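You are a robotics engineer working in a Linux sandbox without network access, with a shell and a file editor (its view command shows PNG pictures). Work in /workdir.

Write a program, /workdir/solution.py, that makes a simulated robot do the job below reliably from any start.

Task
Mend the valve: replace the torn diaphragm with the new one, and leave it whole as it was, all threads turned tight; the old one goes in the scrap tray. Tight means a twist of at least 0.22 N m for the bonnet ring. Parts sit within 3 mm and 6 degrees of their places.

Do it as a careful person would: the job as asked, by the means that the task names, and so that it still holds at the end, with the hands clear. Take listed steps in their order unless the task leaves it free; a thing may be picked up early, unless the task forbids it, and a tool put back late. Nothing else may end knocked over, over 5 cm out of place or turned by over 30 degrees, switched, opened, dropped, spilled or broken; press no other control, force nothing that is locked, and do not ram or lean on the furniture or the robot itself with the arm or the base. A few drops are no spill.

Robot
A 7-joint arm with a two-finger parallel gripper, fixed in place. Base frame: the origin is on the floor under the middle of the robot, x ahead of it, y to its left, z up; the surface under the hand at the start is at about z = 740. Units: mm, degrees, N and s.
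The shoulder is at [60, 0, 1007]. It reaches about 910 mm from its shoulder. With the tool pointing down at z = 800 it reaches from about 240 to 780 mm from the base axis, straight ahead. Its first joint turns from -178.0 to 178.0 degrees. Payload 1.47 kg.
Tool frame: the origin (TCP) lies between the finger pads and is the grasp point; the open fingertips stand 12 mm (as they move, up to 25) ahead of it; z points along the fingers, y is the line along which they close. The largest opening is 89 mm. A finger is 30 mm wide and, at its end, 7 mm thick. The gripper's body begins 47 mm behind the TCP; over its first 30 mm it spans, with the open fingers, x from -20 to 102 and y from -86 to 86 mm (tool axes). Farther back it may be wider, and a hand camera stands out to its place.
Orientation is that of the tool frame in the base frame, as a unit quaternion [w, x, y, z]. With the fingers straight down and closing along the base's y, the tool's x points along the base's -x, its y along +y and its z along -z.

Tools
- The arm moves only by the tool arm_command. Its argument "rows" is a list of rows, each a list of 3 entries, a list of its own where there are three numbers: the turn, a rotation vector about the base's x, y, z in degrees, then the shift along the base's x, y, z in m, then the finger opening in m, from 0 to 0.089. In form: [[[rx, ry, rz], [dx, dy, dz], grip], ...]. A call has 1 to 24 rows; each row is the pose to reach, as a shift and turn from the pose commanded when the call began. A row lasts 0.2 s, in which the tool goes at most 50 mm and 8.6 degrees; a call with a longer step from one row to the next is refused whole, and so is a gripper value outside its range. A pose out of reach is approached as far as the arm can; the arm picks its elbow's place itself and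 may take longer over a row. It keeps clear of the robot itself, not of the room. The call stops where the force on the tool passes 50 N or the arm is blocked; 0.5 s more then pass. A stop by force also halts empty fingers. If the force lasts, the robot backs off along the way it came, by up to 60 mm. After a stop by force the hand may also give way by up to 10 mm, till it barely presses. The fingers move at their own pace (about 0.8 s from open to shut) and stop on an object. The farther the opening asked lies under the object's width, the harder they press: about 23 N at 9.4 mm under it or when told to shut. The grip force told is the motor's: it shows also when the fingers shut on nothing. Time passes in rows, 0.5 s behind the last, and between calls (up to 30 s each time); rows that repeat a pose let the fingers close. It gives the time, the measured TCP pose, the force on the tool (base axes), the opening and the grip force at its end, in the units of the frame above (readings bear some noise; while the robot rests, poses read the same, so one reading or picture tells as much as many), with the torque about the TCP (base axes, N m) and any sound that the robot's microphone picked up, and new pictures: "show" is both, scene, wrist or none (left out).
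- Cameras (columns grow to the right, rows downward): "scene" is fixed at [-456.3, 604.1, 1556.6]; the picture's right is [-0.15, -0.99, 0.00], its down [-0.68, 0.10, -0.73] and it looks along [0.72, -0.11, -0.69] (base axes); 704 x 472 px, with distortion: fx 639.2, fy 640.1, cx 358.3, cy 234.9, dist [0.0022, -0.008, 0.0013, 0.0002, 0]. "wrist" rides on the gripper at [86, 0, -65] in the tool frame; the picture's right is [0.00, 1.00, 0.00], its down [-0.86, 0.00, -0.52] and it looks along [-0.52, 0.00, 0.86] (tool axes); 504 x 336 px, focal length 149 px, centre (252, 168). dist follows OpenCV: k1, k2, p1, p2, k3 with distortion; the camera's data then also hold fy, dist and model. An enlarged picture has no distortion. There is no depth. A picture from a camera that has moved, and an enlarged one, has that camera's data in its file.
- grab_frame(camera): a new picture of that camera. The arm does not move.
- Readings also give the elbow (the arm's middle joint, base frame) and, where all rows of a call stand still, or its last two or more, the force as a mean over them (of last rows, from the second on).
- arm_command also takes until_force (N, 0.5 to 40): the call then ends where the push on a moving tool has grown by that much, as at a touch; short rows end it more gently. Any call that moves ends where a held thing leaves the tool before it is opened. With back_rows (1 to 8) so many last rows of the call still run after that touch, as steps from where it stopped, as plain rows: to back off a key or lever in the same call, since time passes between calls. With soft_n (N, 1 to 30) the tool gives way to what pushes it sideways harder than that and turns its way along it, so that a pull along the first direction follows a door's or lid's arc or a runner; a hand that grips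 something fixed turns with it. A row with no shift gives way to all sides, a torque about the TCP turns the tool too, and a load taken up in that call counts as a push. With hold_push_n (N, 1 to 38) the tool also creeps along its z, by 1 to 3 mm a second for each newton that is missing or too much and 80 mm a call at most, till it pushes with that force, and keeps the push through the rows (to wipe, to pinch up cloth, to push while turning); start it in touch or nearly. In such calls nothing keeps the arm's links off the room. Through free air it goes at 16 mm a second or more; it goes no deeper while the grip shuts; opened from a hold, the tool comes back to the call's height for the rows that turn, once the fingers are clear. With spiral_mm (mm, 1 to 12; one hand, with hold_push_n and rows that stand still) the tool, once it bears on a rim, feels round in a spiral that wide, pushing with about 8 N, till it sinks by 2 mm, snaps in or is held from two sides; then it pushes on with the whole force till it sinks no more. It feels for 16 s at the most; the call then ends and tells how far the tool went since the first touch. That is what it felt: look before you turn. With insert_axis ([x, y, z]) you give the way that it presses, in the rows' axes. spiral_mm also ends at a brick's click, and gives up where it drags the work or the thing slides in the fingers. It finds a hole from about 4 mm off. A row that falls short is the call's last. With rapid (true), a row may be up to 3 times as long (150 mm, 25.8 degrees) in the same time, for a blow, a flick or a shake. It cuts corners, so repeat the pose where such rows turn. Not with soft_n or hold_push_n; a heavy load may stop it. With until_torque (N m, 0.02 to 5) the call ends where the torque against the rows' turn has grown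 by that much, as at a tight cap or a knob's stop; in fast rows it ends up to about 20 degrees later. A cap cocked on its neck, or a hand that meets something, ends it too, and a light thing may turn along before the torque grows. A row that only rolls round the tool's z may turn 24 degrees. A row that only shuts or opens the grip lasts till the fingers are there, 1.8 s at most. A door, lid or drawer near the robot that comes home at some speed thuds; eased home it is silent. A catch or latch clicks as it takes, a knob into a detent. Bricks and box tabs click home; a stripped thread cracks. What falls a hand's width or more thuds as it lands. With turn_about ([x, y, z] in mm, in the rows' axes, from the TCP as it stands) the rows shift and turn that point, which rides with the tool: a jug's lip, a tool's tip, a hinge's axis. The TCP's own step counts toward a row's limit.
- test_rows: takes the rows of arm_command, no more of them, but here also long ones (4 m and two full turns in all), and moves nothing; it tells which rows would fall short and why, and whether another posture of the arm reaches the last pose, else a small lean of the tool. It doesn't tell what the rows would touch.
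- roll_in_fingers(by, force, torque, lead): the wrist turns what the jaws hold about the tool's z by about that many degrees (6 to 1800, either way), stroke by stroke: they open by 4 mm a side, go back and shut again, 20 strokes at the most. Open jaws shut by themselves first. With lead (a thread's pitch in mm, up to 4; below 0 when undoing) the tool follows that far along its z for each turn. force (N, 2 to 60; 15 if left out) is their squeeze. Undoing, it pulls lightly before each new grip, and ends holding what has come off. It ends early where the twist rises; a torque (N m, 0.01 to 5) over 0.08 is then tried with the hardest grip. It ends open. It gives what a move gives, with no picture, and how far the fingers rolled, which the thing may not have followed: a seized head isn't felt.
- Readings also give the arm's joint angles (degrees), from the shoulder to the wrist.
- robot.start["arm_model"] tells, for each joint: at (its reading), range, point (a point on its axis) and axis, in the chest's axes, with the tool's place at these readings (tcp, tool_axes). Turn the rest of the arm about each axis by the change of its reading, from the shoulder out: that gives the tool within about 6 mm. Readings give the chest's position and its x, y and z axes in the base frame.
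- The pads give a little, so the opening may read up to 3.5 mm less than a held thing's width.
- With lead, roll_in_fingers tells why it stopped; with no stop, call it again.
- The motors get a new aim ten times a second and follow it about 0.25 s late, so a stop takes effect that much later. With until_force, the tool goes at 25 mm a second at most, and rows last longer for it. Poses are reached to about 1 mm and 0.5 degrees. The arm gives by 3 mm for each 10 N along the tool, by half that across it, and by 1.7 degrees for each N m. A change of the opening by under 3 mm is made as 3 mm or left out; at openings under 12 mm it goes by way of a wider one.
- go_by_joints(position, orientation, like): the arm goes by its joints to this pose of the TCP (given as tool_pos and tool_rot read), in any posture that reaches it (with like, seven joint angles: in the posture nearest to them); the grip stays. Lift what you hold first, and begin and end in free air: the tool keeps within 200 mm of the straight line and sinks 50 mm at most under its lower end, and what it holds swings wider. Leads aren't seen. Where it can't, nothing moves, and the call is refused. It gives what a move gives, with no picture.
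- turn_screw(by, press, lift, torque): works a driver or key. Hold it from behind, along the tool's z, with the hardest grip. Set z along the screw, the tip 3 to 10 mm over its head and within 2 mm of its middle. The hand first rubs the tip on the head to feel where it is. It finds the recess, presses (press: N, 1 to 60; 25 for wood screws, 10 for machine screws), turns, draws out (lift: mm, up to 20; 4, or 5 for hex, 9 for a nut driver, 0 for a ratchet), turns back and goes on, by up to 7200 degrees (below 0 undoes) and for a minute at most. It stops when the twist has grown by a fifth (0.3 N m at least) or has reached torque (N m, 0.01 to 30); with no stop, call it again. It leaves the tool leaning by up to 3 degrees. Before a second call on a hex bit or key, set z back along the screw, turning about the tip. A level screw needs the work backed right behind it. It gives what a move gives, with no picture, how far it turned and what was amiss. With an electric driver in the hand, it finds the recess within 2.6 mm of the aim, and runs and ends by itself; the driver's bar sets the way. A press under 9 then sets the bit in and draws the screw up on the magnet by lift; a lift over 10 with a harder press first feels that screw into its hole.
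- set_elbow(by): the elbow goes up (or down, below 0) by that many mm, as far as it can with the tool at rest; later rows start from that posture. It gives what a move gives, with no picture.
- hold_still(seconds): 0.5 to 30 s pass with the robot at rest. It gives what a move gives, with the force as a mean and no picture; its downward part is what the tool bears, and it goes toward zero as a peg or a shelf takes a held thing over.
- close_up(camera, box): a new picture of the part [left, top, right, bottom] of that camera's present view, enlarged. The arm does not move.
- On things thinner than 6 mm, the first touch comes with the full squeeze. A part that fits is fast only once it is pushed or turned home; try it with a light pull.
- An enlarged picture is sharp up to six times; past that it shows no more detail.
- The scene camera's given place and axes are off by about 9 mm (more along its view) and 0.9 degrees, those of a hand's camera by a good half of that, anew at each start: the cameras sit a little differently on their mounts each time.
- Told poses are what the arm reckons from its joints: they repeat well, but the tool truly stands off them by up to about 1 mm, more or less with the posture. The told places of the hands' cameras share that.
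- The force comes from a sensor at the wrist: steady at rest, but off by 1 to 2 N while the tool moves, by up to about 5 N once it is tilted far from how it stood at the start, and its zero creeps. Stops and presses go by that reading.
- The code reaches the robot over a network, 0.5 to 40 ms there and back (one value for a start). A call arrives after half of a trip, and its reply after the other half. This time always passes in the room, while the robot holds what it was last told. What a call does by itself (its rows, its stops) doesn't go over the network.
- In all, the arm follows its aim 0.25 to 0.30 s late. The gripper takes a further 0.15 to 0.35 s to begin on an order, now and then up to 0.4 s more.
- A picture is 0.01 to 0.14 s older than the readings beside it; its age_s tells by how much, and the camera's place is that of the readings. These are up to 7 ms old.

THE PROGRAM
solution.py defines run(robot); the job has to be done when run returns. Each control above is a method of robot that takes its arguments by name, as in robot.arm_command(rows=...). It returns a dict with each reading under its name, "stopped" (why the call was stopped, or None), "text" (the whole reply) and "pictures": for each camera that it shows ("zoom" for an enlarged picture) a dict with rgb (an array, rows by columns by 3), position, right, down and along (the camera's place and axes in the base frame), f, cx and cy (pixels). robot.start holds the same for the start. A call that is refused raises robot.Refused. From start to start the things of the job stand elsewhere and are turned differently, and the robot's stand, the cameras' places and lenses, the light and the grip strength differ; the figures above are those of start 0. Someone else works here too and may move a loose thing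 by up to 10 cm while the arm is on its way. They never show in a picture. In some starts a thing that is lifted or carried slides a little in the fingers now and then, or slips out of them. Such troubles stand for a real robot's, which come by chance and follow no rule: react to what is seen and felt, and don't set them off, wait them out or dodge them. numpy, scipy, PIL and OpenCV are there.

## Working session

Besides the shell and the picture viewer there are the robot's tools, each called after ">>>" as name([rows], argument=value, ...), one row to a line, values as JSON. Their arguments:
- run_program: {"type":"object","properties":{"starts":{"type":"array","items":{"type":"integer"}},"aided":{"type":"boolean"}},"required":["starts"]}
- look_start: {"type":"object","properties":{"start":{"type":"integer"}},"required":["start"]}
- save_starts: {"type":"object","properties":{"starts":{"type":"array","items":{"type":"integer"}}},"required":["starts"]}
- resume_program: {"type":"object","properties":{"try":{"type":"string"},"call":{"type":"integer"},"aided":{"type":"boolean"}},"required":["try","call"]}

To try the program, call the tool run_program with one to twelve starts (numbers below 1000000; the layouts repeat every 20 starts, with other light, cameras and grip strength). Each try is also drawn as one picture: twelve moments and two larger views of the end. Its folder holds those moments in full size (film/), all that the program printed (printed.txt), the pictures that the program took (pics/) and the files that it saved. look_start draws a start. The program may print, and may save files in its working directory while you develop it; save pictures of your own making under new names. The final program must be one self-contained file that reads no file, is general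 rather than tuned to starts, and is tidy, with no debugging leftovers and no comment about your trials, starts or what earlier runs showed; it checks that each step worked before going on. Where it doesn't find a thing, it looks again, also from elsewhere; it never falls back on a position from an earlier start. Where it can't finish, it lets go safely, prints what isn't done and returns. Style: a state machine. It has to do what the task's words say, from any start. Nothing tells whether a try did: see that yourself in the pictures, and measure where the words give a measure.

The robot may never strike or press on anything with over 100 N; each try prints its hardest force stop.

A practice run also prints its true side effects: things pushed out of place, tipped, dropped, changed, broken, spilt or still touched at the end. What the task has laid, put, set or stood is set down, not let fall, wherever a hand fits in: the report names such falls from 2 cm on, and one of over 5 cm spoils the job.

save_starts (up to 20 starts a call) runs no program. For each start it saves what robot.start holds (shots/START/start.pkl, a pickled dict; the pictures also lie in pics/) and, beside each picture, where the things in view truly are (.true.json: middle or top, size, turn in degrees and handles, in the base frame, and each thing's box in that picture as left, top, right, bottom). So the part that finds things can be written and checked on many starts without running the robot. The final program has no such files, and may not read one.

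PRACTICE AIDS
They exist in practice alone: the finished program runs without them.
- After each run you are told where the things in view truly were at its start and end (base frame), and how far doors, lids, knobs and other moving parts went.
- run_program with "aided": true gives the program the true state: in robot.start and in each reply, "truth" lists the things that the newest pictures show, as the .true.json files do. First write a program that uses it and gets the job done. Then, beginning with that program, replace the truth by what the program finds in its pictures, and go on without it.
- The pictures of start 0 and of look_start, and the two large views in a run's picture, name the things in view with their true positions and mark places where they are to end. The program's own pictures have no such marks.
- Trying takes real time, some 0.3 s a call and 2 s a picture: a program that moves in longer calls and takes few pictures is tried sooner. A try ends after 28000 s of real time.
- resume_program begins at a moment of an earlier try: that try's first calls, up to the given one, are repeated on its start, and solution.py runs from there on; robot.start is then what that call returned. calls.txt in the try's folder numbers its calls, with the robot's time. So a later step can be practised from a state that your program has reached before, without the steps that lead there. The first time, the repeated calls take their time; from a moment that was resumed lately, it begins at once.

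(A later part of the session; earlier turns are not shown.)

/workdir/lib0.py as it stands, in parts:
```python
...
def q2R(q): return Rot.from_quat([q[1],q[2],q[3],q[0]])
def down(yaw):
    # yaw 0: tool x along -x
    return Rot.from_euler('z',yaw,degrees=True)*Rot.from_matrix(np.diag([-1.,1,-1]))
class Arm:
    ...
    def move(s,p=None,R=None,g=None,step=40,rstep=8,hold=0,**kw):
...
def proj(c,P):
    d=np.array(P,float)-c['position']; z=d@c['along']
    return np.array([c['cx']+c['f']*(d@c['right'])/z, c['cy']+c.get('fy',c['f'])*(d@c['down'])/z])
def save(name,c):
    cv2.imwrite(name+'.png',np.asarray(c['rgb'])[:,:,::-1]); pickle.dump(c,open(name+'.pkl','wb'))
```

>>> run_program(starts=[4], aided=true)

```text
start 4: the program ran to its end; ended at 4 s after 12 calls; force stops 0; side effects: none; picture: runs/003_start4/film.png
truly, at the start (base frame, mm): new diaphragm middle [374.0, 229.0, 749.0], turned 129.0 degrees; valve bonnet middle [460.0, 150.0, 832.0], turned -90.0 degrees; bonnet ring middle [460.0, 150.0, 811.0], turned -90.0 degrees; scrap tray top [430.0, -130.0, 744.0], turned -90.0 degrees; valve leaflet middle [679.0, 370.0, 873.0], turned -90.0 degrees
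truly, at the end (base frame, mm): new diaphragm middle [374.0, 229.0, 749.0], turned 129.0 degrees; valve bonnet middle [460.0, 150.0, 832.0], turned -90.0 degrees; bonnet ring middle [460.0, 150.0, 811.0], turned -90.0 degrees; scrap tray top [430.0, -130.0, 744.0], turned -90.0 degrees; scrap tray middle [430.0, -130.0, 750.0], turned -90.0 degrees; valve leaflet middle [679.0, 370.0, 873.0], turned -90.0 degrees; pickling jar leaflet middle [681.0, -70.0, 873.0], turned 90.0 degrees
t': 0, 'foot_top_z': [812.0, 852.0]}, {'name': 'bonnet ring', 'centre': [460.0, 150.0, 811.0], 'size': [58.0, 58.0, 21.0], 'yaw': -90.0, 'tilt': 0, 'foot_top_z': [800.0, 821.0]}, {'name': 'scrap tray', 'top': [430.0, -130.0, 744.0], 'size': [120.0, 90.0], 'yaw': -90.0}, {'name': 'valve leaflet', 'centre': [679.0, 370.0, 873.0], 'size': [420.0, 193.0, 265.0], 'yaw': -90.0, 'tilt': 0, 'foot_top_z': [740.0, 1005.0]}]
3.95 times; it has an f, cx and cy of its own
time: 1.9
tool_pos: [460.0, 149.9, 949.6]
tool_rot: [0.0, 0.0, 1.0, 0.0]
force: [-0.1, 0.0, 0.0]
torque: [0.0, -0.01, 0.01]
grip_width: 88.8
gripper_force: 0.2
joint angles: [68.5, -10.1, -46.0, 127.4, -8.3, 59.9, -152.8]
elbow: [89.1, -28.1, 1302.0]
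joints allow a turn about the tool's z of: [330.0, -60.0]
chest position: [-0.0, 0.0, 1007.1]
chest axes: [[1.0, 0.0, 0.0], [0.0, 1.0, 0.0], [0.0, 0.0, 1.0]]
time: 3.0
tool_pos: [460.0, 149.0, 889.6]
tool_rot: [0.0, 0.0, 1.0, 0.0]
force: [0.0, -0.1, 0.3]
torque: [0.02, 0.0, 0.01]
grip_width: 88.8
gripper_force: 0.0
joint angles: [68.3, -3.3, -47.5, 133.1, -3.3, 49.2, -157.1]
elbow: [103.1, 3.2, 1302.1]
joints allow a turn about the tool's z of: [330.0, -60.0]
chest position: [-0.0, 0.0, 1007.1]
chest axes: [[1.0, 0.0, 0.0], [0.0, 1.0, 0.0], [0.0, 0.0, 1.0]]
{'position': array([373.1, 148.6, 955.6]), 'right': array([0.e+00, 1.e+00, 1.e-04]), 'down': array([ 8.557e-01, -1.000e-04,  5.175e-01]), 'along': array([ 0.5175,  0.    , -0.8557]), 'f': 416.1, 'cx': 252.0, 'cy': 190.4, 'age_s': 0.039, 'rgb': (336, 504, 3)}
[{'name': 'new diaphragm', 'centre': [374.0, 229.0, 749.0], 'size': [36.0, 36.0, 18.0], 'yaw': 129.0, 'tilt': 0, 'foot_top_z': [740.0, 758.0]}, {'name': 'valve bonnet', 'centre': [460.0, 150.0, 832.0], 'size': [49.0, 49.0, 40.0], 'yaw': -90.0, 'tilt': 0, 'foot_top_z': [812.0, 852.0]}, {'name': 'bonnet ring', 'centre': [460.0, 150.0, 811.0], 'size': [58.0, 58.0, 21.0], 'yaw': -90.0, 'tilt': 0, 'foot_top_z': [800.0, 821.0]}, {'name': 'scrap tray', 'top': [430.0, -130.0, 744.0], 'size': [120.0, 90.0], 'yaw': -90.0}, {'name': 'scrap tray', 'centre': [430.0, -130.0, 750.0], 'size': [130.0, 100.0, 20.0], 'yaw': -90.0, 'tilt': 0, 'foot_top_z': [740.0, 760.0]}, {'name': 'valve leaflet', 'centre': [679.0, 370.0, 873.0], 'size': [420.0, 193.0, 265.0], 'yaw': -90.0, 'tilt': 0, 'foot_top_z': [740.0, 1005.0]}, {'name': 'pickling jar leaflet', 'centre': [681.0, -70.0, 873.0], 'size': [420.0, 193.0, 265.0], 'yaw': 90.0, 'tilt': 0, 'foot_top_z': [740.0, 1005.0]}]
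```

```bash
cd /workdir; ls runs/003_start4 runs/003_start4/*/; cat runs/003_start4/calls.txt; cat > mm.py <<'E'
import sys,cv2,numpy as np
# mm.py out cols scale files...
out=sys.argv[1];cols=int(sys.argv[2]);sc=float(sys.argv[3]);ims=[cv2.imread(f) for f in sys.argv[4:]]
ims=[cv2.resize(i,None,fx=sc,fy=sc,interpolation=cv2.INTER_AREA if sc<1 else cv2.INTER_CUBIC) for i in ims]
h=max(i.shape[0] for i in ims);w=max(i.shape[1] for i in ims)
rows=(len(ims)+cols-1)//cols
M=np.zeros((rows*h,cols*w,3),np.uint8)
for k,i in enumerate(ims):
    M[k//cols*h:k//cols*h+i.shape[0],k%cols*w:k%cols*w+i.shape[1]]=i
cv2.imwrite(out,M)
E
cd runs/003_start4; D=$(dirname $(find . -name z0.png)); python3 ../../mm.py /workdir/pics/a.png 2 1 $D/z[1-4].png; python3 ../../mm.py /workdir/pics/b.png 2 1 $D/z6.png $D/w0.png $D/w1.png $(ls pics/*wrist.png | sed -n 2p)
```

```text
runs/003_start4:
calls.txt
film
film.png
pics
printed.txt
solution.py
w0.pkl
w0.png
w1.pkl
w1.png
z0.pkl
z0.png
z1.pkl
z1.png
z2.pkl
z2.png
z3.pkl
z3.png
z4.pkl
z4.png
z5.pkl
z5.png
z6.pkl
z6.png

runs/003_start4/film/:
00_0s.png
01_0s.png
02_2s.png
03_2s.png
04_2s.png
05_3s.png
06_3s.png
07_4s.png
08_4s.png
09_4s.png
10_4s.png
11_4s.png

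runs/003_start4/pics/:
000_scene.json
000_scene.png
000_wrist.json
000_wrist.png
001_zoom.json
001_zoom.png
002_zoom.json
002_zoom.png
003_zoom.json
003_zoom.png
004_zoom.json
004_zoom.png
005_zoom.json
005_zoom.png
006_zoom.json
006_zoom.png
007_zoom.json
007_zoom.png
008_scene.json
008_scene.png
008_wrist.json
008_wrist.png
009_scene.json
009_scene.png
009_wrist.json
009_wrist.png
010_zoom.json
010_zoom.png
011_scene.json
011_scene.png
011_wrist.json
011_wrist.png
012_zoom.json
012_zoom.png
1 0.1 s close_up
2 0.1 s close_up
3 0.2 s close_up
4 0.2 s close_up
5 0.3 s close_up
6 0.3 s close_up
7 0.4 s close_up
8 1.9 s arm_command
9 3.0 s arm_command
10 3.1 s close_up
11 4.0 s arm_command
12 4.1 s close_up
```

View /workdir/pics/a.png

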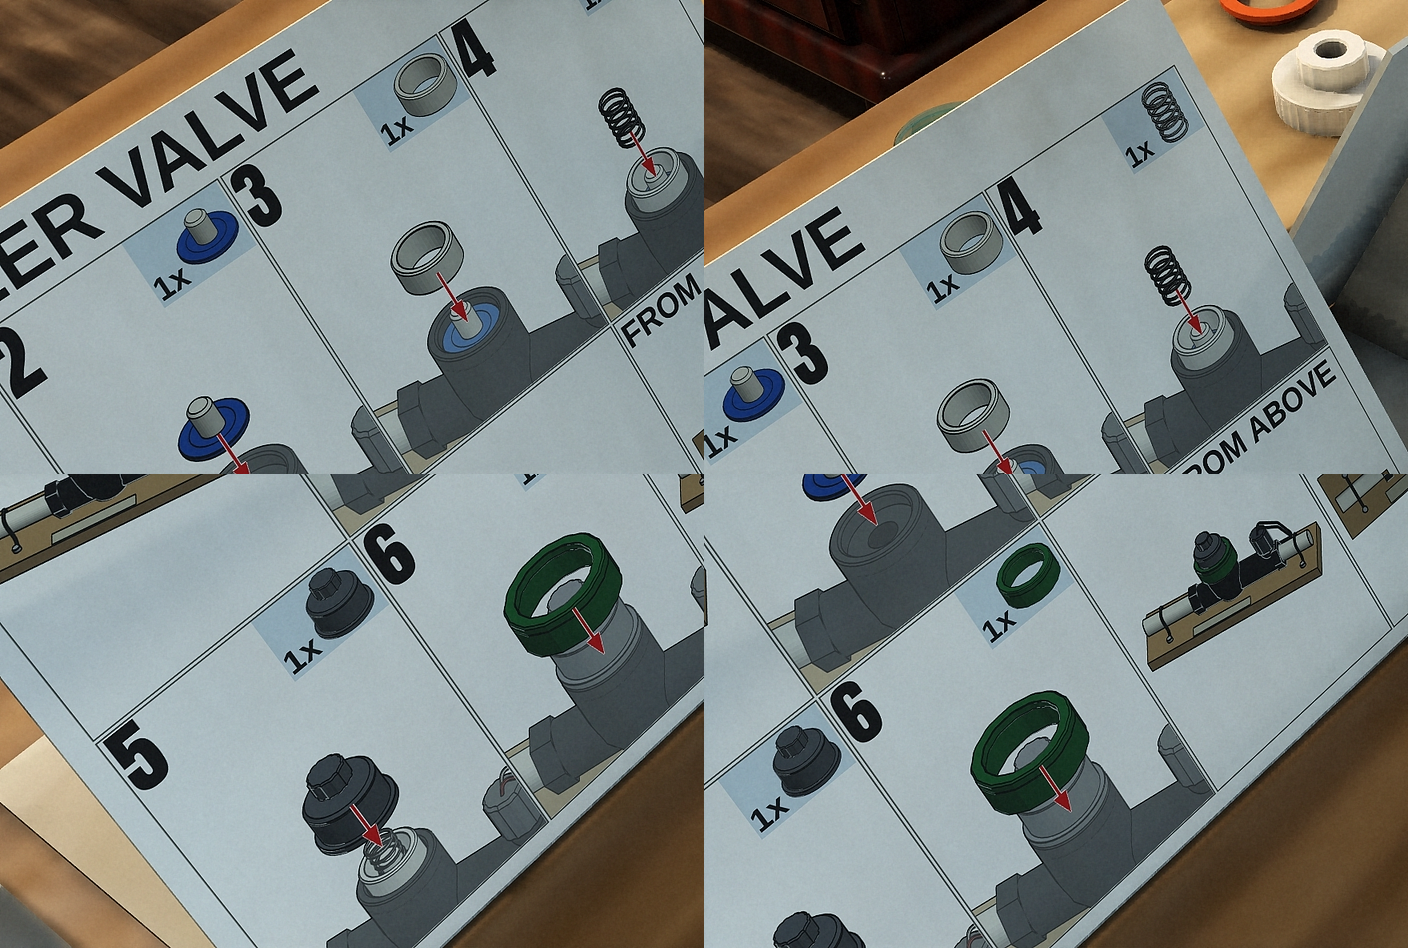

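View /workdir/pics/b.png

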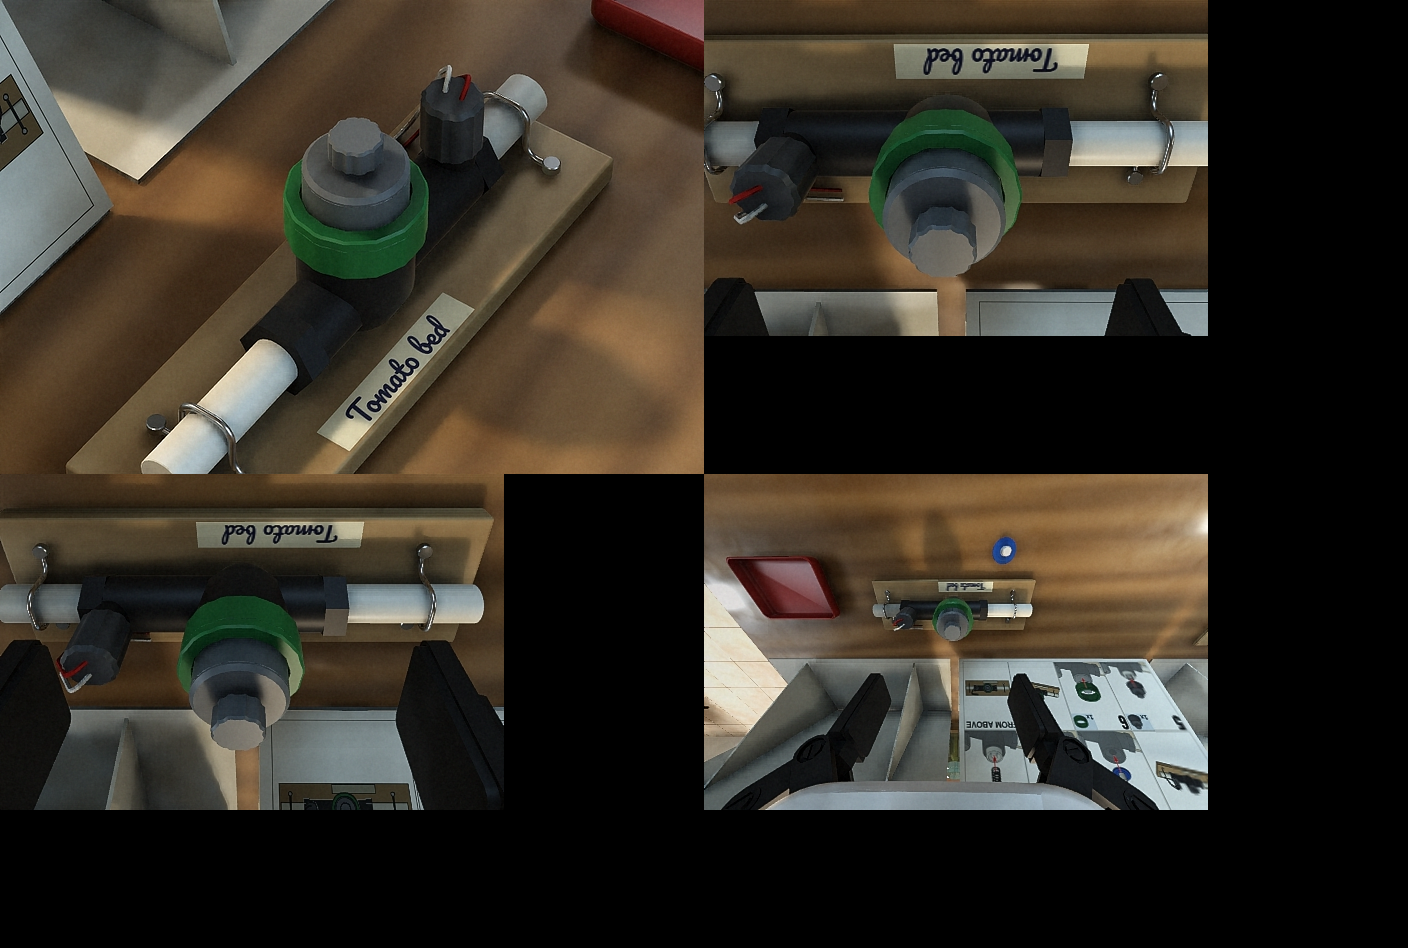

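```bash
cd /workdir; cat >> lib0.py <<'E'
def brief(tag,o):
    t=[l for l in o['text'].split('\n') if not l.startswith(('chest','elbow','joint angles','truth'))]
    print('##',tag,' | '.join(t))
    for x in o.get('truth',[]):
        if 'centre' in x and 'leaflet' not in x['name'] and 'tray' not in x['name']: print('      ',x['name'],x['centre'],x['size'],x['yaw'],x['tilt'],x['foot_top_z'])
def sync(a,o):
    a.p=np.array(o['tool_pos'],float); a.R=q2R(o['tool_rot']); a.last=o
def zoom(robot,cam,c,P,half,name):
    u,v=proj(c,P); H,W=c['rgb'].shape[:2]; hw=half*W/H
    o=robot.close_up(camera=cam,box=[int(max(0,u-hw)),int(max(0,v-half)),int(min(W,u+hw)),int(min(H,v+half))]); save(name,o['pictures']['zoom']); return o
E
cat lib0.py > solution.py; cat >> solution.py <<'E'
def run(robot):
    a=Arm(robot)
    sc=robot.start['pictures']['scene']
    V=np.array([460,150,0.])
    o=a.move([460,150,900],down(0))
    o=a.move([460,150,820],g=75,step=15,until_force=10); brief('down',o)
    zoom(robot,'scene',sc,[460,150,840],50,'s0')
    o=a.move(g=50,hold=4); brief('grip',o)
    zoom(robot,'scene',sc,[460,150,840],50,'s1')
    for k in range(6):
        o=robot.roll_in_fingers(by=-180,force=30,lead=-3); brief('roll',o)
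        o=zoom(robot,'scene',sc,[460,150,840],50,f's{k+2}'); brief('z',o)
        if o['grip_width']<59: break
E
```

```text
(no output)
```

>>> run_program(starts=[4], aided=true)

```text
start 4: the program crashed; ended at 39 s after 7 calls; force stops 0; side effects: none; picture: runs/004_start4/film.png
truly, at the start (base frame, mm): new diaphragm middle [374.0, 229.0, 749.0], turned 129.0 degrees; valve bonnet middle [460.0, 150.0, 832.0], turned -90.0 degrees; bonnet ring middle [460.0, 150.0, 811.0], turned -90.0 degrees; scrap tray top [430.0, -130.0, 744.0], turned -90.0 degrees; valve leaflet middle [679.0, 370.0, 873.0], turned -90.0 degrees
truly, at the end (base frame, mm): new diaphragm middle [374.0, 229.0, 749.0], turned 129.0 degrees; valve bonnet middle [460.0, 150.0, 832.0], turned -90.0 degrees; bonnet ring middle [460.0, 150.0, 813.0], turned 90.0 degrees; scrap tray top [430.0, -130.0, 744.0], turned -90.0 degrees; scrap tray middle [430.0, -130.0, 750.0], turned -90.0 degrees; valve leaflet middle [679.0, 370.0, 873.0], turned -90.0 degrees; pickling jar leaflet middle [681.0, -70.0, 873.0], turned 90.0 degrees; pickling jar middle [900.0, 150.0, 797.0], turned 90.0 degrees
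.0, 820.2] | tool_rot: [0.0, 0.001, 1.0, 0.0] | force: [-0.1, 0.2, -0.1] | torque: [-0.04, -0.03, 0.01] | grip_width: 74.8 | gripper_force: 0.0 | joints allow a turn about the tool's z of: [360.0, -10.0]
       new diaphragm [374.0, 229.0, 749.0] [36.0, 36.0, 18.0] 129.0 0 [740.0, 758.0]
       valve bonnet [460.0, 150.0, 832.0] [49.0, 49.0, 40.0] -90.0 0 [812.0, 852.0]
       bonnet ring [460.0, 150.0, 811.0] [58.0, 58.0, 21.0] -90.0 0 [800.0, 821.0]
       pickling jar [900.0, 150.0, 797.0] [80.0, 80.0, 115.0] 90.0 0 [740.0, 855.0]
## grip time: 7.7 | tool_pos: [460.0, 150.1, 820.3] | tool_rot: [0.0, 0.0, 1.0, 0.0] | force: [-0.8, -1.0, 1.5] | mean force: [-0.12, -0.07, 0.22] | torque: [0.11, 0.14, -0.02] | grip_width: 58.0 | gripper_force: 27.8 | joints allow a turn about the tool's z of: [360.0, -10.0]
       new diaphragm [374.0, 229.0, 749.0] [36.0, 36.0, 18.0] 129.0 0 [740.0, 758.0]
       valve bonnet [460.0, 150.0, 832.0] [49.0, 49.0, 40.0] -90.0 0 [812.0, 852.0]
       bonnet ring [460.0, 150.0, 811.0] [58.0, 58.0, 21.0] -90.0 0 [800.0, 821.0]
       pickling jar [900.0, 150.0, 797.0] [80.0, 80.0, 115.0] 90.0 0 [740.0, 855.0]
## roll time: 38.9 | tool_pos: [460.5, 149.9, 821.3] | tool_rot: [-0.004, 1.0, 0.0, -0.005] | force: [0.0, 0.0, 0.0] | mean force: [0.13, 0.07, 0.08] | torque: [0.0, -0.01, 0.0] | grip_width: 72.0 | gripper_force: 0.1 | fingers rolled: -180.0 | strokes: 3
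       new diaphragm [374.0, 229.0, 749.0] [36.0, 36.0, 18.0] 129.0 0 [740.0, 758.0]
       valve bonnet [460.0, 150.0, 832.0] [49.0, 49.0, 40.0] -90.0 0 [812.0, 852.0]
       bonnet ring [460.0, 150.0, 813.0] [58.0, 58.0, 21.0] 90.0 0 [802.0, 823.0]
       pickling jar [900.0, 150.0, 797.0] [80.0, 80.0, 115.0] 90.0 0 [740.0, 855.0]
## z 4.72 times; it has an f, cx and cy of its own
       new diaphragm [374.0, 229.0, 749.0] [36.0, 36.0, 18.0] 129.0 0 [740.0, 758.0]
       valve bonnet [460.0, 150.0, 832.0] [49.0, 49.0, 40.0] -90.0 0 [812.0, 852.0]
       bonnet ring [460.0, 150.0, 813.0] [58.0, 58.0, 21.0] 90.0 0 [802.0, 823.0]
       pickling jar [900.0, 150.0, 797.0] [80.0, 80.0, 115.0] 90.0 0 [740.0, 855.0]
Traceback (most recent call last):
  File "solution.py", line 53, in run
    if o['grip_width']<59: break
       ~^^^^^^^^^^^^^^
KeyError: 'grip_width'
```

```bash
cd /workdir; cat lib0.py > solution.py; cat >> solution.py <<'E'
def run(robot):
    a=Arm(robot)
    sc=robot.start['pictures']['scene']
    V=np.array([460,150,0.])
    o=a.move([460,150,900],down(-60))
    o=a.move([460,150,820],g=75,step=15,until_force=10); brief('down',o)
    zoom(robot,'scene',sc,[460,150,840],50,'s0')
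    o=a.move(g=50,hold=4); brief('grip',o)
    zoom(robot,'scene',sc,[460,150,840],50,'s1')
    for k in range(8):
        o=robot.roll_in_fingers(by=-180,force=30,lead=-3.5); brief('roll',o); print(o['joint angles'])
        zoom(robot,'scene',sc,[460,150,840],50,f's{k+2}')
        if o['grip_width']<59: break
    sync(a,o); a.g=45
    o=a.move(a.p+[0,0,50],step=10); brief('lift',o)
    o=zoom(robot,'scene',sc,[460,150,840],50,'t'); brief('z',o)
E
```

```text
(no output)
```

>>> run_program(starts=[4], aided=true)

```text
start 4: the program ran to its end; ended at 126 s after 19 calls; force stops 0; side effects: sv ring is still touched; picture: runs/005_start4/film.png
truly, at the start (base frame, mm): new diaphragm middle [374.0, 229.0, 749.0], turned 129.0 degrees; valve bonnet middle [460.0, 150.0, 832.0], turned -90.0 degrees; bonnet ring middle [460.0, 150.0, 811.0], turned -90.0 degrees; scrap tray top [430.0, -130.0, 744.0], turned -90.0 degrees; valve leaflet middle [679.0, 370.0, 873.0], turned -90.0 degrees
truly, at the end (base frame, mm): new diaphragm middle [374.0, 229.0, 749.0], turned 129.0 degrees; valve bonnet middle [460.0, 150.0, 832.0], turned -90.0 degrees; bonnet ring middle [460.0, 150.0, 877.0], turned -92.0 degrees; scrap tray top [430.0, -130.0, 744.0], turned -90.0 degrees; valve leaflet middle [679.0, 370.0, 873.0], turned -90.0 degrees; scrap tray middle [430.0, -130.0, 750.0], turned -90.0 degrees; pickling jar leaflet middle [681.0, -70.0, 873.0], turned 90.0 degrees
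       new diaphragm [374.0, 229.0, 749.0] [36.0, 36.0, 18.0] 129.0 0 [740.0, 758.0]
       valve bonnet [460.0, 150.0, 832.0] [49.0, 49.0, 40.0] -90.0 0 [812.0, 852.0]
       bonnet ring [460.0, 150.0, 818.0] [58.0, 58.0, 21.0] -91.0 0 [808.0, 829.0]
       pickling jar [900.0, 150.0, 797.0] [80.0, 80.0, 115.0] 90.0 0 [740.0, 855.0]
[22.6, 5.2, -2.2, 135.7, 1.1, 39.9, -100.7]
## roll time: 106.6 | tool_pos: [460.1, 150.1, 831.0] | tool_rot: [-0.004, 0.499, 0.866, -0.002] | force: [-0.1, 0.1, -0.2] | mean force: [-0.07, 0.09, -0.23] | torque: [-0.02, 0.0, 0.0] | grip_width: 71.3 | gripper_force: 0.1 | fingers rolled: -180.0 | strokes: 2
       new diaphragm [374.0, 229.0, 749.0] [36.0, 36.0, 18.0] 129.0 0 [740.0, 758.0]
       valve bonnet [460.0, 150.0, 832.0] [49.0, 49.0, 40.0] -90.0 0 [812.0, 852.0]
       bonnet ring [460.0, 150.0, 820.0] [58.0, 58.0, 21.0] 88.0 0 [810.0, 831.0]
       pickling jar [900.0, 150.0, 797.0] [80.0, 80.0, 115.0] 90.0 0 [740.0, 855.0]
[18.5, 4.8, 1.9, 136.0, 0.1, 39.7, -99.8]
## roll time: 124.2 | tool_pos: [459.9, 149.7, 837.4] | tool_rot: [-0.001, 0.501, 0.866, -0.004] | force: [-0.1, 0.3, -0.3] | torque: [-0.04, 0.0, 0.0] | grip_width: 57.3 | gripper_force: 27.8 | fingers rolled: -180.0 | strokes: 2 | stopped: it has come off its thread and is still held
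       new diaphragm [374.0, 229.0, 749.0] [36.0, 36.0, 18.0] 129.0 0 [740.0, 758.0]
       valve bonnet [460.0, 150.0, 832.0] [49.0, 49.0, 40.0] -90.0 0 [812.0, 852.0]
       bonnet ring [459.0, 150.0, 827.0] [58.0, 58.0, 21.0] -92.0 1 [816.0, 838.0]
       pickling jar [900.0, 150.0, 797.0] [80.0, 80.0, 115.0] 90.0 0 [740.0, 855.0]
[15.4, 3.8, 5.1, 135.9, -0.7, 40.7, -98.8]
## lift time: 125.8 | tool_pos: [459.6, 149.9, 887.8] | tool_rot: [-0.001, 0.501, 0.866, -0.004] | force: [-0.2, 0.2, -0.4] | torque: [-0.04, -0.03, -0.01] | grip_width: 57.3 | gripper_force: 27.3 | joints allow a turn about the tool's z of: [270.0, -70.0]
       new diaphragm [374.0, 229.0, 749.0] [36.0, 36.0, 18.0] 129.0 0 [740.0, 758.0]
       valve bonnet [460.0, 150.0, 832.0] [49.0, 49.0, 40.0] -90.0 0 [812.0, 852.0]
       bonnet ring [460.0, 150.0, 877.0] [58.0, 58.0, 21.0] -92.0 1 [866.0, 888.0]
## z 4.72 times; it has an f, cx and cy of its own
       new diaphragm [374.0, 229.0, 749.0] [36.0, 36.0, 18.0] 129.0 0 [740.0, 758.0]
       valve bonnet [460.0, 150.0, 832.0] [49.0, 49.0, 40.0] -90.0 0 [812.0, 852.0]
       bonnet ring [460.0, 150.0, 877.0] [58.0, 58.0, 21.0] -92.0 1 [866.0, 888.0]
```

```bash
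cd /workdir; cat runs/005*/printed.txt | grep -v "new dia\|pickling"
```

```text
## down time: 6.7 | tool_pos: [460.0, 150.3, 820.3] | tool_rot: [-0.001, 0.501, 0.866, 0.002] | force: [-0.1, 0.2, 0.0] | torque: [-0.03, -0.01, 0.02] | grip_width: 74.8 | gripper_force: 0.1 | joints allow a turn about the tool's z of: [320.0, -70.0]
       valve bonnet [460.0, 150.0, 832.0] [49.0, 49.0, 40.0] -90.0 0 [812.0, 852.0]
       bonnet ring [460.0, 150.0, 811.0] [58.0, 58.0, 21.0] -90.0 0 [800.0, 821.0]
## grip time: 8.9 | tool_pos: [459.9, 150.2, 820.4] | tool_rot: [-0.001, 0.501, 0.866, 0.002] | force: [0.4, 0.7, 0.1] | mean force: [-0.26, 0.13, 0.4] | torque: [-0.12, -0.18, 0.05] | grip_width: 57.5 | gripper_force: 27.6 | joints allow a turn about the tool's z of: [320.0, -70.0]
       valve bonnet [460.0, 150.0, 832.0] [49.0, 49.0, 40.0] -90.0 0 [812.0, 852.0]
       bonnet ring [460.0, 150.0, 811.0] [58.0, 58.0, 21.0] -90.0 0 [800.0, 821.0]
## roll time: 28.2 | tool_pos: [460.0, 150.0, 822.6] | tool_rot: [-0.002, 0.502, 0.865, 0.005] | force: [0.1, 0.0, -0.1] | mean force: [0.07, -0.01, -0.17] | torque: [0.0, 0.02, 0.01] | grip_width: 71.5 | gripper_force: 0.1 | fingers rolled: -180.0 | strokes: 2
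       valve bonnet [460.0, 150.0, 832.0] [49.0, 49.0, 40.0] -90.0 0 [812.0, 852.0]
       bonnet ring [460.0, 150.0, 813.0] [58.0, 58.0, 21.0] 89.0 0 [802.0, 823.0]
[45.6, 6.0, -25.1, 137.1, 5.2, 37.2, -103.2]
## roll time: 48.4 | tool_pos: [459.8, 150.5, 824.9] | tool_rot: [-0.008, 0.502, 0.865, 0.0] | force: [-0.1, 0.0, -0.1] | mean force: [-0.06, 0.02, -0.06] | torque: [0.0, -0.02, 0.0] | grip_width: 71.5 | gripper_force: 0.1 | fingers rolled: -180.0 | strokes: 2
       valve bonnet [460.0, 150.0, 832.0] [49.0, 49.0, 40.0] -90.0 0 [812.0, 852.0]
       bonnet ring [460.0, 150.0, 814.0] [58.0, 58.0, 21.0] -91.0 0 [804.0, 825.0]
[35.6, 5.8, -15.2, 136.2, 3.5, 38.8, -102.0]
## roll time: 68.2 | tool_pos: [460.4, 149.8, 827.1] | tool_rot: [-0.009, 0.502, 0.865, -0.001] | force: [-0.3, 0.1, -0.1] | mean force: [-0.31, 0.01, -0.02] | torque: [-0.01, -0.04, 0.01] | grip_width: 71.5 | gripper_force: 0.0 | fingers rolled: -180.0 | strokes: 2
       valve bonnet [460.0, 150.0, 832.0] [49.0, 49.0, 40.0] -90.0 0 [812.0, 852.0]
       bonnet ring [460.0, 150.0, 816.0] [58.0, 58.0, 21.0] 88.0 0 [806.0, 827.0]
[28.1, 5.5, -7.8, 135.9, 2.3, 39.4, -101.3]
## roll time: 87.2 | tool_pos: [460.1, 150.2, 829.1] | tool_rot: [-0.008, 0.498, 0.867, -0.002] | force: [0.1, 0.0, 0.0] | mean force: [0.03, 0.15, 0.02] | torque: [-0.01, 0.02, 0.01] | grip_width: 71.3 | gripper_force: 0.0 | fingers rolled: -180.0 | strokes: 2
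       valve bonnet [460.0, 150.0, 832.0] [49.0, 49.0, 40.0] -90.0 0 [812.0, 852.0]
       bonnet ring [460.0, 150.0, 818.0] [58.0, 58.0, 21.0] -91.0 0 [808.0, 829.0]
[22.6, 5.2, -2.2, 135.7, 1.1, 39.9, -100.7]
## roll time: 106.6 | tool_pos: [460.1, 150.1, 831.0] | tool_rot: [-0.004, 0.499, 0.866, -0.002] | force: [-0.1, 0.1, -0.2] | mean force: [-0.07, 0.09, -0.23] | torque: [-0.02, 0.0, 0.0] | grip_width: 71.3 | gripper_force: 0.1 | fingers rolled: -180.0 | strokes: 2
       valve bonnet [460.0, 150.0, 832.0] [49.0, 49.0, 40.0] -90.0 0 [812.0, 852.0]
       bonnet ring [460.0, 150.0, 820.0] [58.0, 58.0, 21.0] 88.0 0 [810.0, 831.0]
[18.5, 4.8, 1.9, 136.0, 0.1, 39.7, -99.8]
## roll time: 124.2 | tool_pos: [459.9, 149.7, 837.4] | tool_rot: [-0.001, 0.501, 0.866, -0.004] | force: [-0.1, 0.3, -0.3] | torque: [-0.04, 0.0, 0.0] | grip_width: 57.3 | gripper_force: 27.8 | fingers rolled: -180.0 | strokes: 2 | stopped: it has come off its thread and is still held
       valve bonnet [460.0, 150.0, 832.0] [49.0, 49.0, 40.0] -90.0 0 [812.0, 852.0]
       bonnet ring [459.0, 150.0, 827.0] [58.0, 58.0, 21.0] -92.0 1 [816.0, 838.0]
[15.4, 3.8, 5.1, 135.9, -0.7, 40.7, -98.8]
## lift time: 125.8 | tool_pos: [459.6, 149.9, 887.8] | tool_rot: [-0.001, 0.501, 0.866, -0.004] | force: [-0.2, 0.2, -0.4] | torque: [-0.04, -0.03, -0.01] | grip_width: 57.3 | gripper_force: 27.3 | joints allow a turn about the tool's z of: [270.0, -70.0]
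       valve bonnet [460.0, 150.0, 832.0] [49.0, 49.0, 40.0] -90.0 0 [812.0, 852.0]
       bonnet ring [460.0, 150.0, 877.0] [58.0, 58.0, 21.0] -92.0 1 [866.0, 888.0]
## z 4.72 times; it has an f, cx and cy of its own
       valve bonnet [460.0, 150.0, 832.0] [49.0, 49.0, 40.0] -90.0 0 [812.0, 852.0]
       bonnet ring [460.0, 150.0, 877.0] [58.0, 58.0, 21.0] -92.0 1 [866.0, 888.0]
```

```bash
cd /workdir; cat runs/005*/calls.txt | tail -4; cat lib0.py > solution.py; cat >> solution.py <<'E'
def run(robot):
    a=Arm(robot); a.g=45
    sc=robot.grab_frame(camera='scene')['pictures']['scene']
    def look(name,P,h=45):
        o=robot.grab_frame(camera='wrist'); save(name+'f',o['pictures']['wrist'])
        o=zoom(robot,'wrist',o['pictures']['wrist'],P,h,name); brief(name,o)
    look('w0',a.p)
    o=a.move([365,60,890],down(-30))
    o=a.move([365,60,775])
    o=a.move([365,60,750],step=5,until_force=4); brief('place',o)
    o=a.move(g=75,hold=3); brief('open',o)
    o=a.move([365,60,900])
    o=a.move([460,150,900],down(-30),g=45)
    look('w1',[460,150,830])
    o=a.move([460,150,860],step=10,until_force=5); brief('down',o)
    o=a.move(g=0,hold=4); brief('grip',o)
    look('w2',[460,150,830])
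    o=a.move([460,150,910],step=5); brief('lift',o)
    o=zoom(robot,'scene',sc,[460,150,840],50,'s0'); brief('z',o)
    o=a.move([365,140,910]); 
    o=zoom(robot,'scene',sc,[460,150,830],40,'s1'); brief('z',o)
    o=a.move([365,140,800]); 
    o=a.move([365,140,770],step=5,until_force=4); brief('place',o)
    o=a.move(g=45,hold=3); brief('open',o)
    o=a.move([365,140,900],g=89)
    o=a.move([460,150,880],down(0))
    look('w3',[460,150,820],30)
    o=a.move([520,150,870],down(0))
    look('w4',[460,150,820],40)
E
```

```text
16 124.2 s roll_in_fingers
17 124.2 s close_up
18 125.8 s arm_command
19 125.8 s close_up
```

>>> resume_program(try="runs/005_start4", call=18, aided=true)

```text
start 4: the program ran to its end; ended at 152 s after 29 calls; force stops 0; side effects: none; picture: runs/006_start4/film.png
truly, at the start (base frame, mm): new diaphragm middle [374.0, 229.0, 749.0], turned 129.0 degrees; valve bonnet middle [460.0, 150.0, 832.0], turned -90.0 degrees; bonnet ring middle [460.0, 150.0, 811.0], turned -90.0 degrees; scrap tray top [430.0, -130.0, 744.0], turned -90.0 degrees; valve leaflet middle [679.0, 370.0, 873.0], turned -90.0 degrees
truly, at the end (base frame, mm): new diaphragm middle [374.0, 229.0, 749.0], turned 129.0 degrees; support ring middle [460.0, 150.0, 814.0], turned -90.0 degrees; valve spring middle [460.0, 150.0, 820.0], turned -90.0 degrees; valve bonnet middle [365.0, 140.0, 760.0], turned -88.0 degrees; bonnet ring middle [365.0, 60.0, 751.0], turned -62.0 degrees; torn diaphragm middle [460.0, 150.0, 813.0], turned -90.0 degrees; scrap tray top [430.0, -130.0, 744.0], turned -90.0 degrees; valve leaflet middle [679.0, 370.0, 873.0], turned -90.0 degrees; pickling jar leaflet middle [681.0, -70.0, 873.0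], turned 90.0 degrees; scrap tray middle [430.0, -130.0, 750.0], turned -90.0 degrees; pickling jar middle [900.0, 150.0, 797.0], turned 90.0 degrees; jar lid middle [885.0, -80.0, 765.0], turned 90.0 degrees
[807.0, 822.0]
       valve spring [460.0, 150.0, 820.0] [18.0, 18.0, 26.0] -90.0 0 [807.0, 833.0]
       valve bonnet [365.0, 140.0, 760.0] [49.0, 49.0, 40.0] -89.0 0 [740.0, 780.0]
       bonnet ring [365.0, 60.0, 751.0] [58.0, 58.0, 21.0] -62.0 0 [740.0, 761.0]
       torn diaphragm [460.0, 150.0, 813.0] [36.0, 36.0, 18.0] -90.0 0 [804.0, 822.0]
## open time: 147.6 | tool_pos: [365.0, 140.3, 790.4] | tool_rot: [0.001, 0.26, 0.966, 0.001] | force: [-0.1, 0.3, 0.0] | mean force: [-0.1, 0.26, 0.07] | torque: [-0.06, -0.02, 0.01] | grip_width: 45.3 | gripper_force: 0.0 | joints allow a turn about the tool's z of: [300.0, -50.0]
       new diaphragm [374.0, 229.0, 749.0] [36.0, 36.0, 18.0] 129.0 0 [740.0, 758.0]
       support ring [460.0, 150.0, 814.0] [36.0, 34.0, 15.0] -90.0 0 [807.0, 822.0]
       valve spring [460.0, 150.0, 820.0] [18.0, 18.0, 26.0] -90.0 0 [807.0, 833.0]
       valve bonnet [365.0, 140.0, 760.0] [49.0, 49.0, 40.0] -88.0 0 [740.0, 780.0]
       bonnet ring [365.0, 60.0, 751.0] [58.0, 58.0, 21.0] -62.0 0 [740.0, 761.0]
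       torn diaphragm [460.0, 150.0, 813.0] [36.0, 36.0, 18.0] -90.0 0 [804.0, 822.0]
## w3 5.60 times; it has an f, cx and cy of its own
       new diaphragm [374.0, 229.0, 749.0] [36.0, 36.0, 18.0] 129.0 0 [740.0, 758.0]
       support ring [460.0, 150.0, 814.0] [36.0, 34.0, 15.0] -90.0 0 [807.0, 822.0]
       valve spring [460.0, 150.0, 820.0] [18.0, 18.0, 26.0] -90.0 0 [807.0, 833.0]
       valve bonnet [365.0, 140.0, 760.0] [49.0, 49.0, 40.0] -88.0 0 [740.0, 780.0]
       bonnet ring [365.0, 60.0, 751.0] [58.0, 58.0, 21.0] -62.0 0 [740.0, 761.0]
       torn diaphragm [460.0, 150.0, 813.0] [36.0, 36.0, 18.0] -90.0 0 [804.0, 822.0]
       pickling jar [900.0, 150.0, 797.0] [80.0, 80.0, 115.0] 90.0 0 [740.0, 855.0]
## w4 4.20 times; it has an f, cx and cy of its own
       new diaphragm [374.0, 229.0, 749.0] [36.0, 36.0, 18.0] 129.0 0 [740.0, 758.0]
       support ring [460.0, 150.0, 814.0] [36.0, 34.0, 15.0] -90.0 0 [807.0, 822.0]
       valve spring [460.0, 150.0, 820.0] [18.0, 18.0, 26.0] -90.0 0 [807.0, 833.0]
       valve bonnet [365.0, 140.0, 760.0] [49.0, 49.0, 40.0] -88.0 0 [740.0, 780.0]
       bonnet ring [365.0, 60.0, 751.0] [58.0, 58.0, 21.0] -62.0 0 [740.0, 761.0]
       torn diaphragm [460.0, 150.0, 813.0] [36.0, 36.0, 18.0] -90.0 0 [804.0, 822.0]
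       pickling jar [900.0, 150.0, 797.0] [80.0, 80.0, 115.0] 90.0 0 [740.0, 855.0]
       jar lid [885.0, -80.0, 765.0] [67.0, 67.0, 34.0] 90.0 0 [748.0, 782.0]
```

```bash
cd /workdir; cat runs/006*/printed.txt | grep -v "new dia\|pickling"; cd runs/006*; python3 ../../mm.py /workdir/pics/a.png 3 1 w0.png w1.png w2.png w3.png w4.png w4f.png; python3 ../../mm.py /workdir/pics/b.png 2 1 s0.png s1.png
```

```text
## w0 3.73 times; it has an f, cx and cy of its own
       valve bonnet [460.0, 150.0, 832.0] [49.0, 49.0, 40.0] -90.0 0 [812.0, 852.0]
       bonnet ring [460.0, 150.0, 877.0] [58.0, 58.0, 21.0] -92.0 1 [866.0, 888.0]
## place time: 130.0 | tool_pos: [365.1, 59.4, 762.0] | tool_rot: [-0.001, 0.257, 0.966, -0.001] | force: [-0.5, 0.6, 0.5] | torque: [-0.07, -0.07, 0.01] | grip_width: 57.3 | gripper_force: 27.5 | joints allow a turn about the tool's z of: [310.0, -30.0] | stopped in row 5: the force on the tool changed by as much as was asked; the commanded pose now lies on the row's line, as far along as the tool got
       valve bonnet [460.0, 150.0, 832.0] [49.0, 49.0, 40.0] -90.0 0 [812.0, 852.0]
       bonnet ring [365.0, 60.0, 751.0] [58.0, 58.0, 21.0] -62.0 1 [740.0, 762.0]
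## open time: 131.9 | tool_pos: [365.1, 59.4, 762.0] | tool_rot: [-0.001, 0.257, 0.966, -0.001] | force: [-0.5, 0.5, -0.1] | mean force: [-0.48, 0.46, 0.14] | torque: [-0.09, -0.07, 0.0] | grip_width: 75.2 | gripper_force: 0.1 | joints allow a turn about the tool's z of: [310.0, -30.0]
       valve bonnet [460.0, 150.0, 832.0] [49.0, 49.0, 40.0] -90.0 0 [812.0, 852.0]
       bonnet ring [365.0, 60.0, 751.0] [58.0, 58.0, 21.0] -62.0 0 [740.0, 761.0]
## w1 3.73 times; it has an f, cx and cy of its own
       valve bonnet [460.0, 150.0, 832.0] [49.0, 49.0, 40.0] -90.0 0 [812.0, 852.0]
       bonnet ring [365.0, 60.0, 751.0] [58.0, 58.0, 21.0] -62.0 0 [740.0, 761.0]
## down time: 137.0 | tool_pos: [460.1, 150.4, 859.5] | tool_rot: [0.0, 0.257, 0.966, -0.001] | force: [-0.2, 0.4, 0.1] | torque: [-0.05, -0.02, 0.01] | grip_width: 45.3 | gripper_force: 0.0 | joints allow a turn about the tool's z of: [300.0, -40.0]
       valve bonnet [460.0, 150.0, 832.0] [49.0, 49.0, 40.0] -90.0 0 [812.0, 852.0]
       bonnet ring [365.0, 60.0, 751.0] [58.0, 58.0, 21.0] -62.0 0 [740.0, 761.0]
## grip time: 139.2 | tool_pos: [461.1, 150.7, 862.8] | tool_rot: [0.002, 0.26, 0.966, 0.001] | force: [0.1, 0.8, 5.1] | mean force: [0.0, 0.6, 3.92] | torque: [-0.09, 0.05, 0.0] | grip_width: 21.6 | gripper_force: 28.7 | joints allow a turn about the tool's z of: [300.0, -40.0]
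       valve bonnet [461.0, 151.0, 832.0] [49.0, 49.0, 40.0] -89.0 0 [812.0, 852.0]
       bonnet ring [365.0, 60.0, 751.0] [58.0, 58.0, 21.0] -62.0 0 [740.0, 761.0]
## w2 3.73 times; it has an f, cx and cy of its own
       valve bonnet [461.0, 151.0, 832.0] [49.0, 49.0, 40.0] -89.0 0 [812.0, 852.0]
       bonnet ring [365.0, 60.0, 751.0] [58.0, 58.0, 21.0] -62.0 0 [740.0, 761.0]
## lift time: 141.8 | tool_pos: [460.3, 150.3, 910.1] | tool_rot: [0.001, 0.26, 0.966, 0.0] | force: [-0.2, 0.1, -0.4] | torque: [-0.03, -0.03, -0.01] | grip_width: 21.6 | gripper_force: 27.8 | joints allow a turn about the tool's z of: [300.0, -40.0]
       valve bonnet [460.0, 150.0, 879.0] [49.0, 49.0, 40.0] -89.0 0 [859.0, 899.0]
       bonnet ring [365.0, 60.0, 751.0] [58.0, 58.0, 21.0] -62.0 0 [740.0, 761.0]
## z 4.72 times; it has an f, cx and cy of its own
       support ring [460.0, 150.0, 814.0] [36.0, 34.0, 15.0] -90.0 0 [807.0, 822.0]
       valve spring [460.0, 150.0, 820.0] [18.0, 18.0, 26.0] -90.0 0 [807.0, 833.0]
       valve bonnet [460.0, 150.0, 879.0] [49.0, 49.0, 40.0] -89.0 0 [859.0, 899.0]
       bonnet ring [365.0, 60.0, 751.0] [58.0, 58.0, 21.0] -62.0 0 [740.0, 761.0]
       torn diaphragm [460.0, 150.0, 813.0] [36.0, 36.0, 18.0] -90.0 0 [804.0, 822.0]
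## z 5.92 times; it has an f, cx and cy of its own
       support ring [460.0, 150.0, 814.0] [36.0, 34.0, 15.0] -90.0 0 [807.0, 822.0]
       valve spring [460.0, 150.0, 820.0] [18.0, 18.0, 26.0] -90.0 0 [807.0, 833.0]
       valve bonnet [365.0, 140.0, 879.0] [49.0, 49.0, 40.0] -89.0 0 [859.0, 899.0]
       bonnet ring [365.0, 60.0, 751.0] [58.0, 58.0, 21.0] -62.0 0 [740.0, 761.0]
       torn diaphragm [460.0, 150.0, 813.0] [36.0, 36.0, 18.0] -90.0 0 [804.0, 822.0]
## place time: 145.6 | tool_pos: [365.0, 140.3, 790.4] | tool_rot: [0.001, 0.26, 0.966, 0.001] | force: [-0.2, 0.4, 0.7] | torque: [-0.05, -0.02, 0.01] | grip_width: 21.6 | gripper_force: 28.1 | joints allow a turn about the tool's z of: [300.0, -50.0] | stopped in row 4: the force on the tool changed by as much as was asked; the commanded pose now lies on the row's line, as far along as the tool got
       support ring [460.0, 150.0, 814.0] [36.0, 34.0, 15.0] -90.0 0 [807.0, 822.0]
       valve spring [460.0, 150.0, 820.0] [18.0, 18.0, 26.0] -90.0 0 [807.0, 833.0]
       valve bonnet [365.0, 140.0, 760.0] [49.0, 49.0, 40.0] -89.0 0 [740.0, 780.0]
       bonnet ring [365.0, 60.0, 751.0] [58.0, 58.0, 21.0] -62.0 0 [740.0, 761.0]
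       torn diaphragm [460.0, 150.0, 813.0] [36.0, 36.0, 18.0] -90.0 0 [804.0, 822.0]
## open time: 147.6 | tool_pos: [365.0, 140.3, 790.4] | tool_rot: [0.001, 0.26, 0.966, 0.001] | force: [-0.1, 0.3, 0.0] | mean force: [-0.1, 0.26, 0.07] | torque: [-0.06, -0.02, 0.01] | grip_width: 45.3 | gripper_force: 0.0 | joints allow a turn about the tool's z of: [300.0, -50.0]
       support ring [460.0, 150.0, 814.0] [36.0, 34.0, 15.0] -90.0 0 [807.0, 822.0]
       valve spring [460.0, 150.0, 820.0] [18.0, 18.0, 26.0] -90.0 0 [807.0, 833.0]
       valve bonnet [365.0, 140.0, 760.0] [49.0, 49.0, 40.0] -88.0 0 [740.0, 780.0]
       bonnet ring [365.0, 60.0, 751.0] [58.0, 58.0, 21.0] -62.0 0 [740.0, 761.0]
       torn diaphragm [460.0, 150.0, 813.0] [36.0, 36.0, 18.0] -90.0 0 [804.0, 822.0]
## w3 5.60 times; it has an f, cx and cy of its own
       support ring [460.0, 150.0, 814.0] [36.0, 34.0, 15.0] -90.0 0 [807.0, 822.0]
       valve spring [460.0, 150.0, 820.0] [18.0, 18.0, 26.0] -90.0 0 [807.0, 833.0]
       valve bonnet [365.0, 140.0, 760.0] [49.0, 49.0, 40.0] -88.0 0 [740.0, 780.0]
       bonnet ring [365.0, 60.0, 751.0] [58.0, 58.0, 21.0] -62.0 0 [740.0, 761.0]
       torn diaphragm [460.0, 150.0, 813.0] [36.0, 36.0, 18.0] -90.0 0 [804.0, 822.0]
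## w4 4.20 times; it has an f, cx and cy of its own
       support ring [460.0, 150.0, 814.0] [36.0, 34.0, 15.0] -90.0 0 [807.0, 822.0]
       valve spring [460.0, 150.0, 820.0] [18.0, 18.0, 26.0] -90.0 0 [807.0, 833.0]
       valve bonnet [365.0, 140.0, 760.0] [49.0, 49.0, 40.0] -88.0 0 [740.0, 780.0]
       bonnet ring [365.0, 60.0, 751.0] [58.0, 58.0, 21.0] -62.0 0 [740.0, 761.0]
       torn diaphragm [460.0, 150.0, 813.0] [36.0, 36.0, 18.0] -90.0 0 [804.0, 822.0]
       jar lid [885.0, -80.0, 765.0] [67.0, 67.0, 34.0] 90.0 0 [748.0, 782.0]
```

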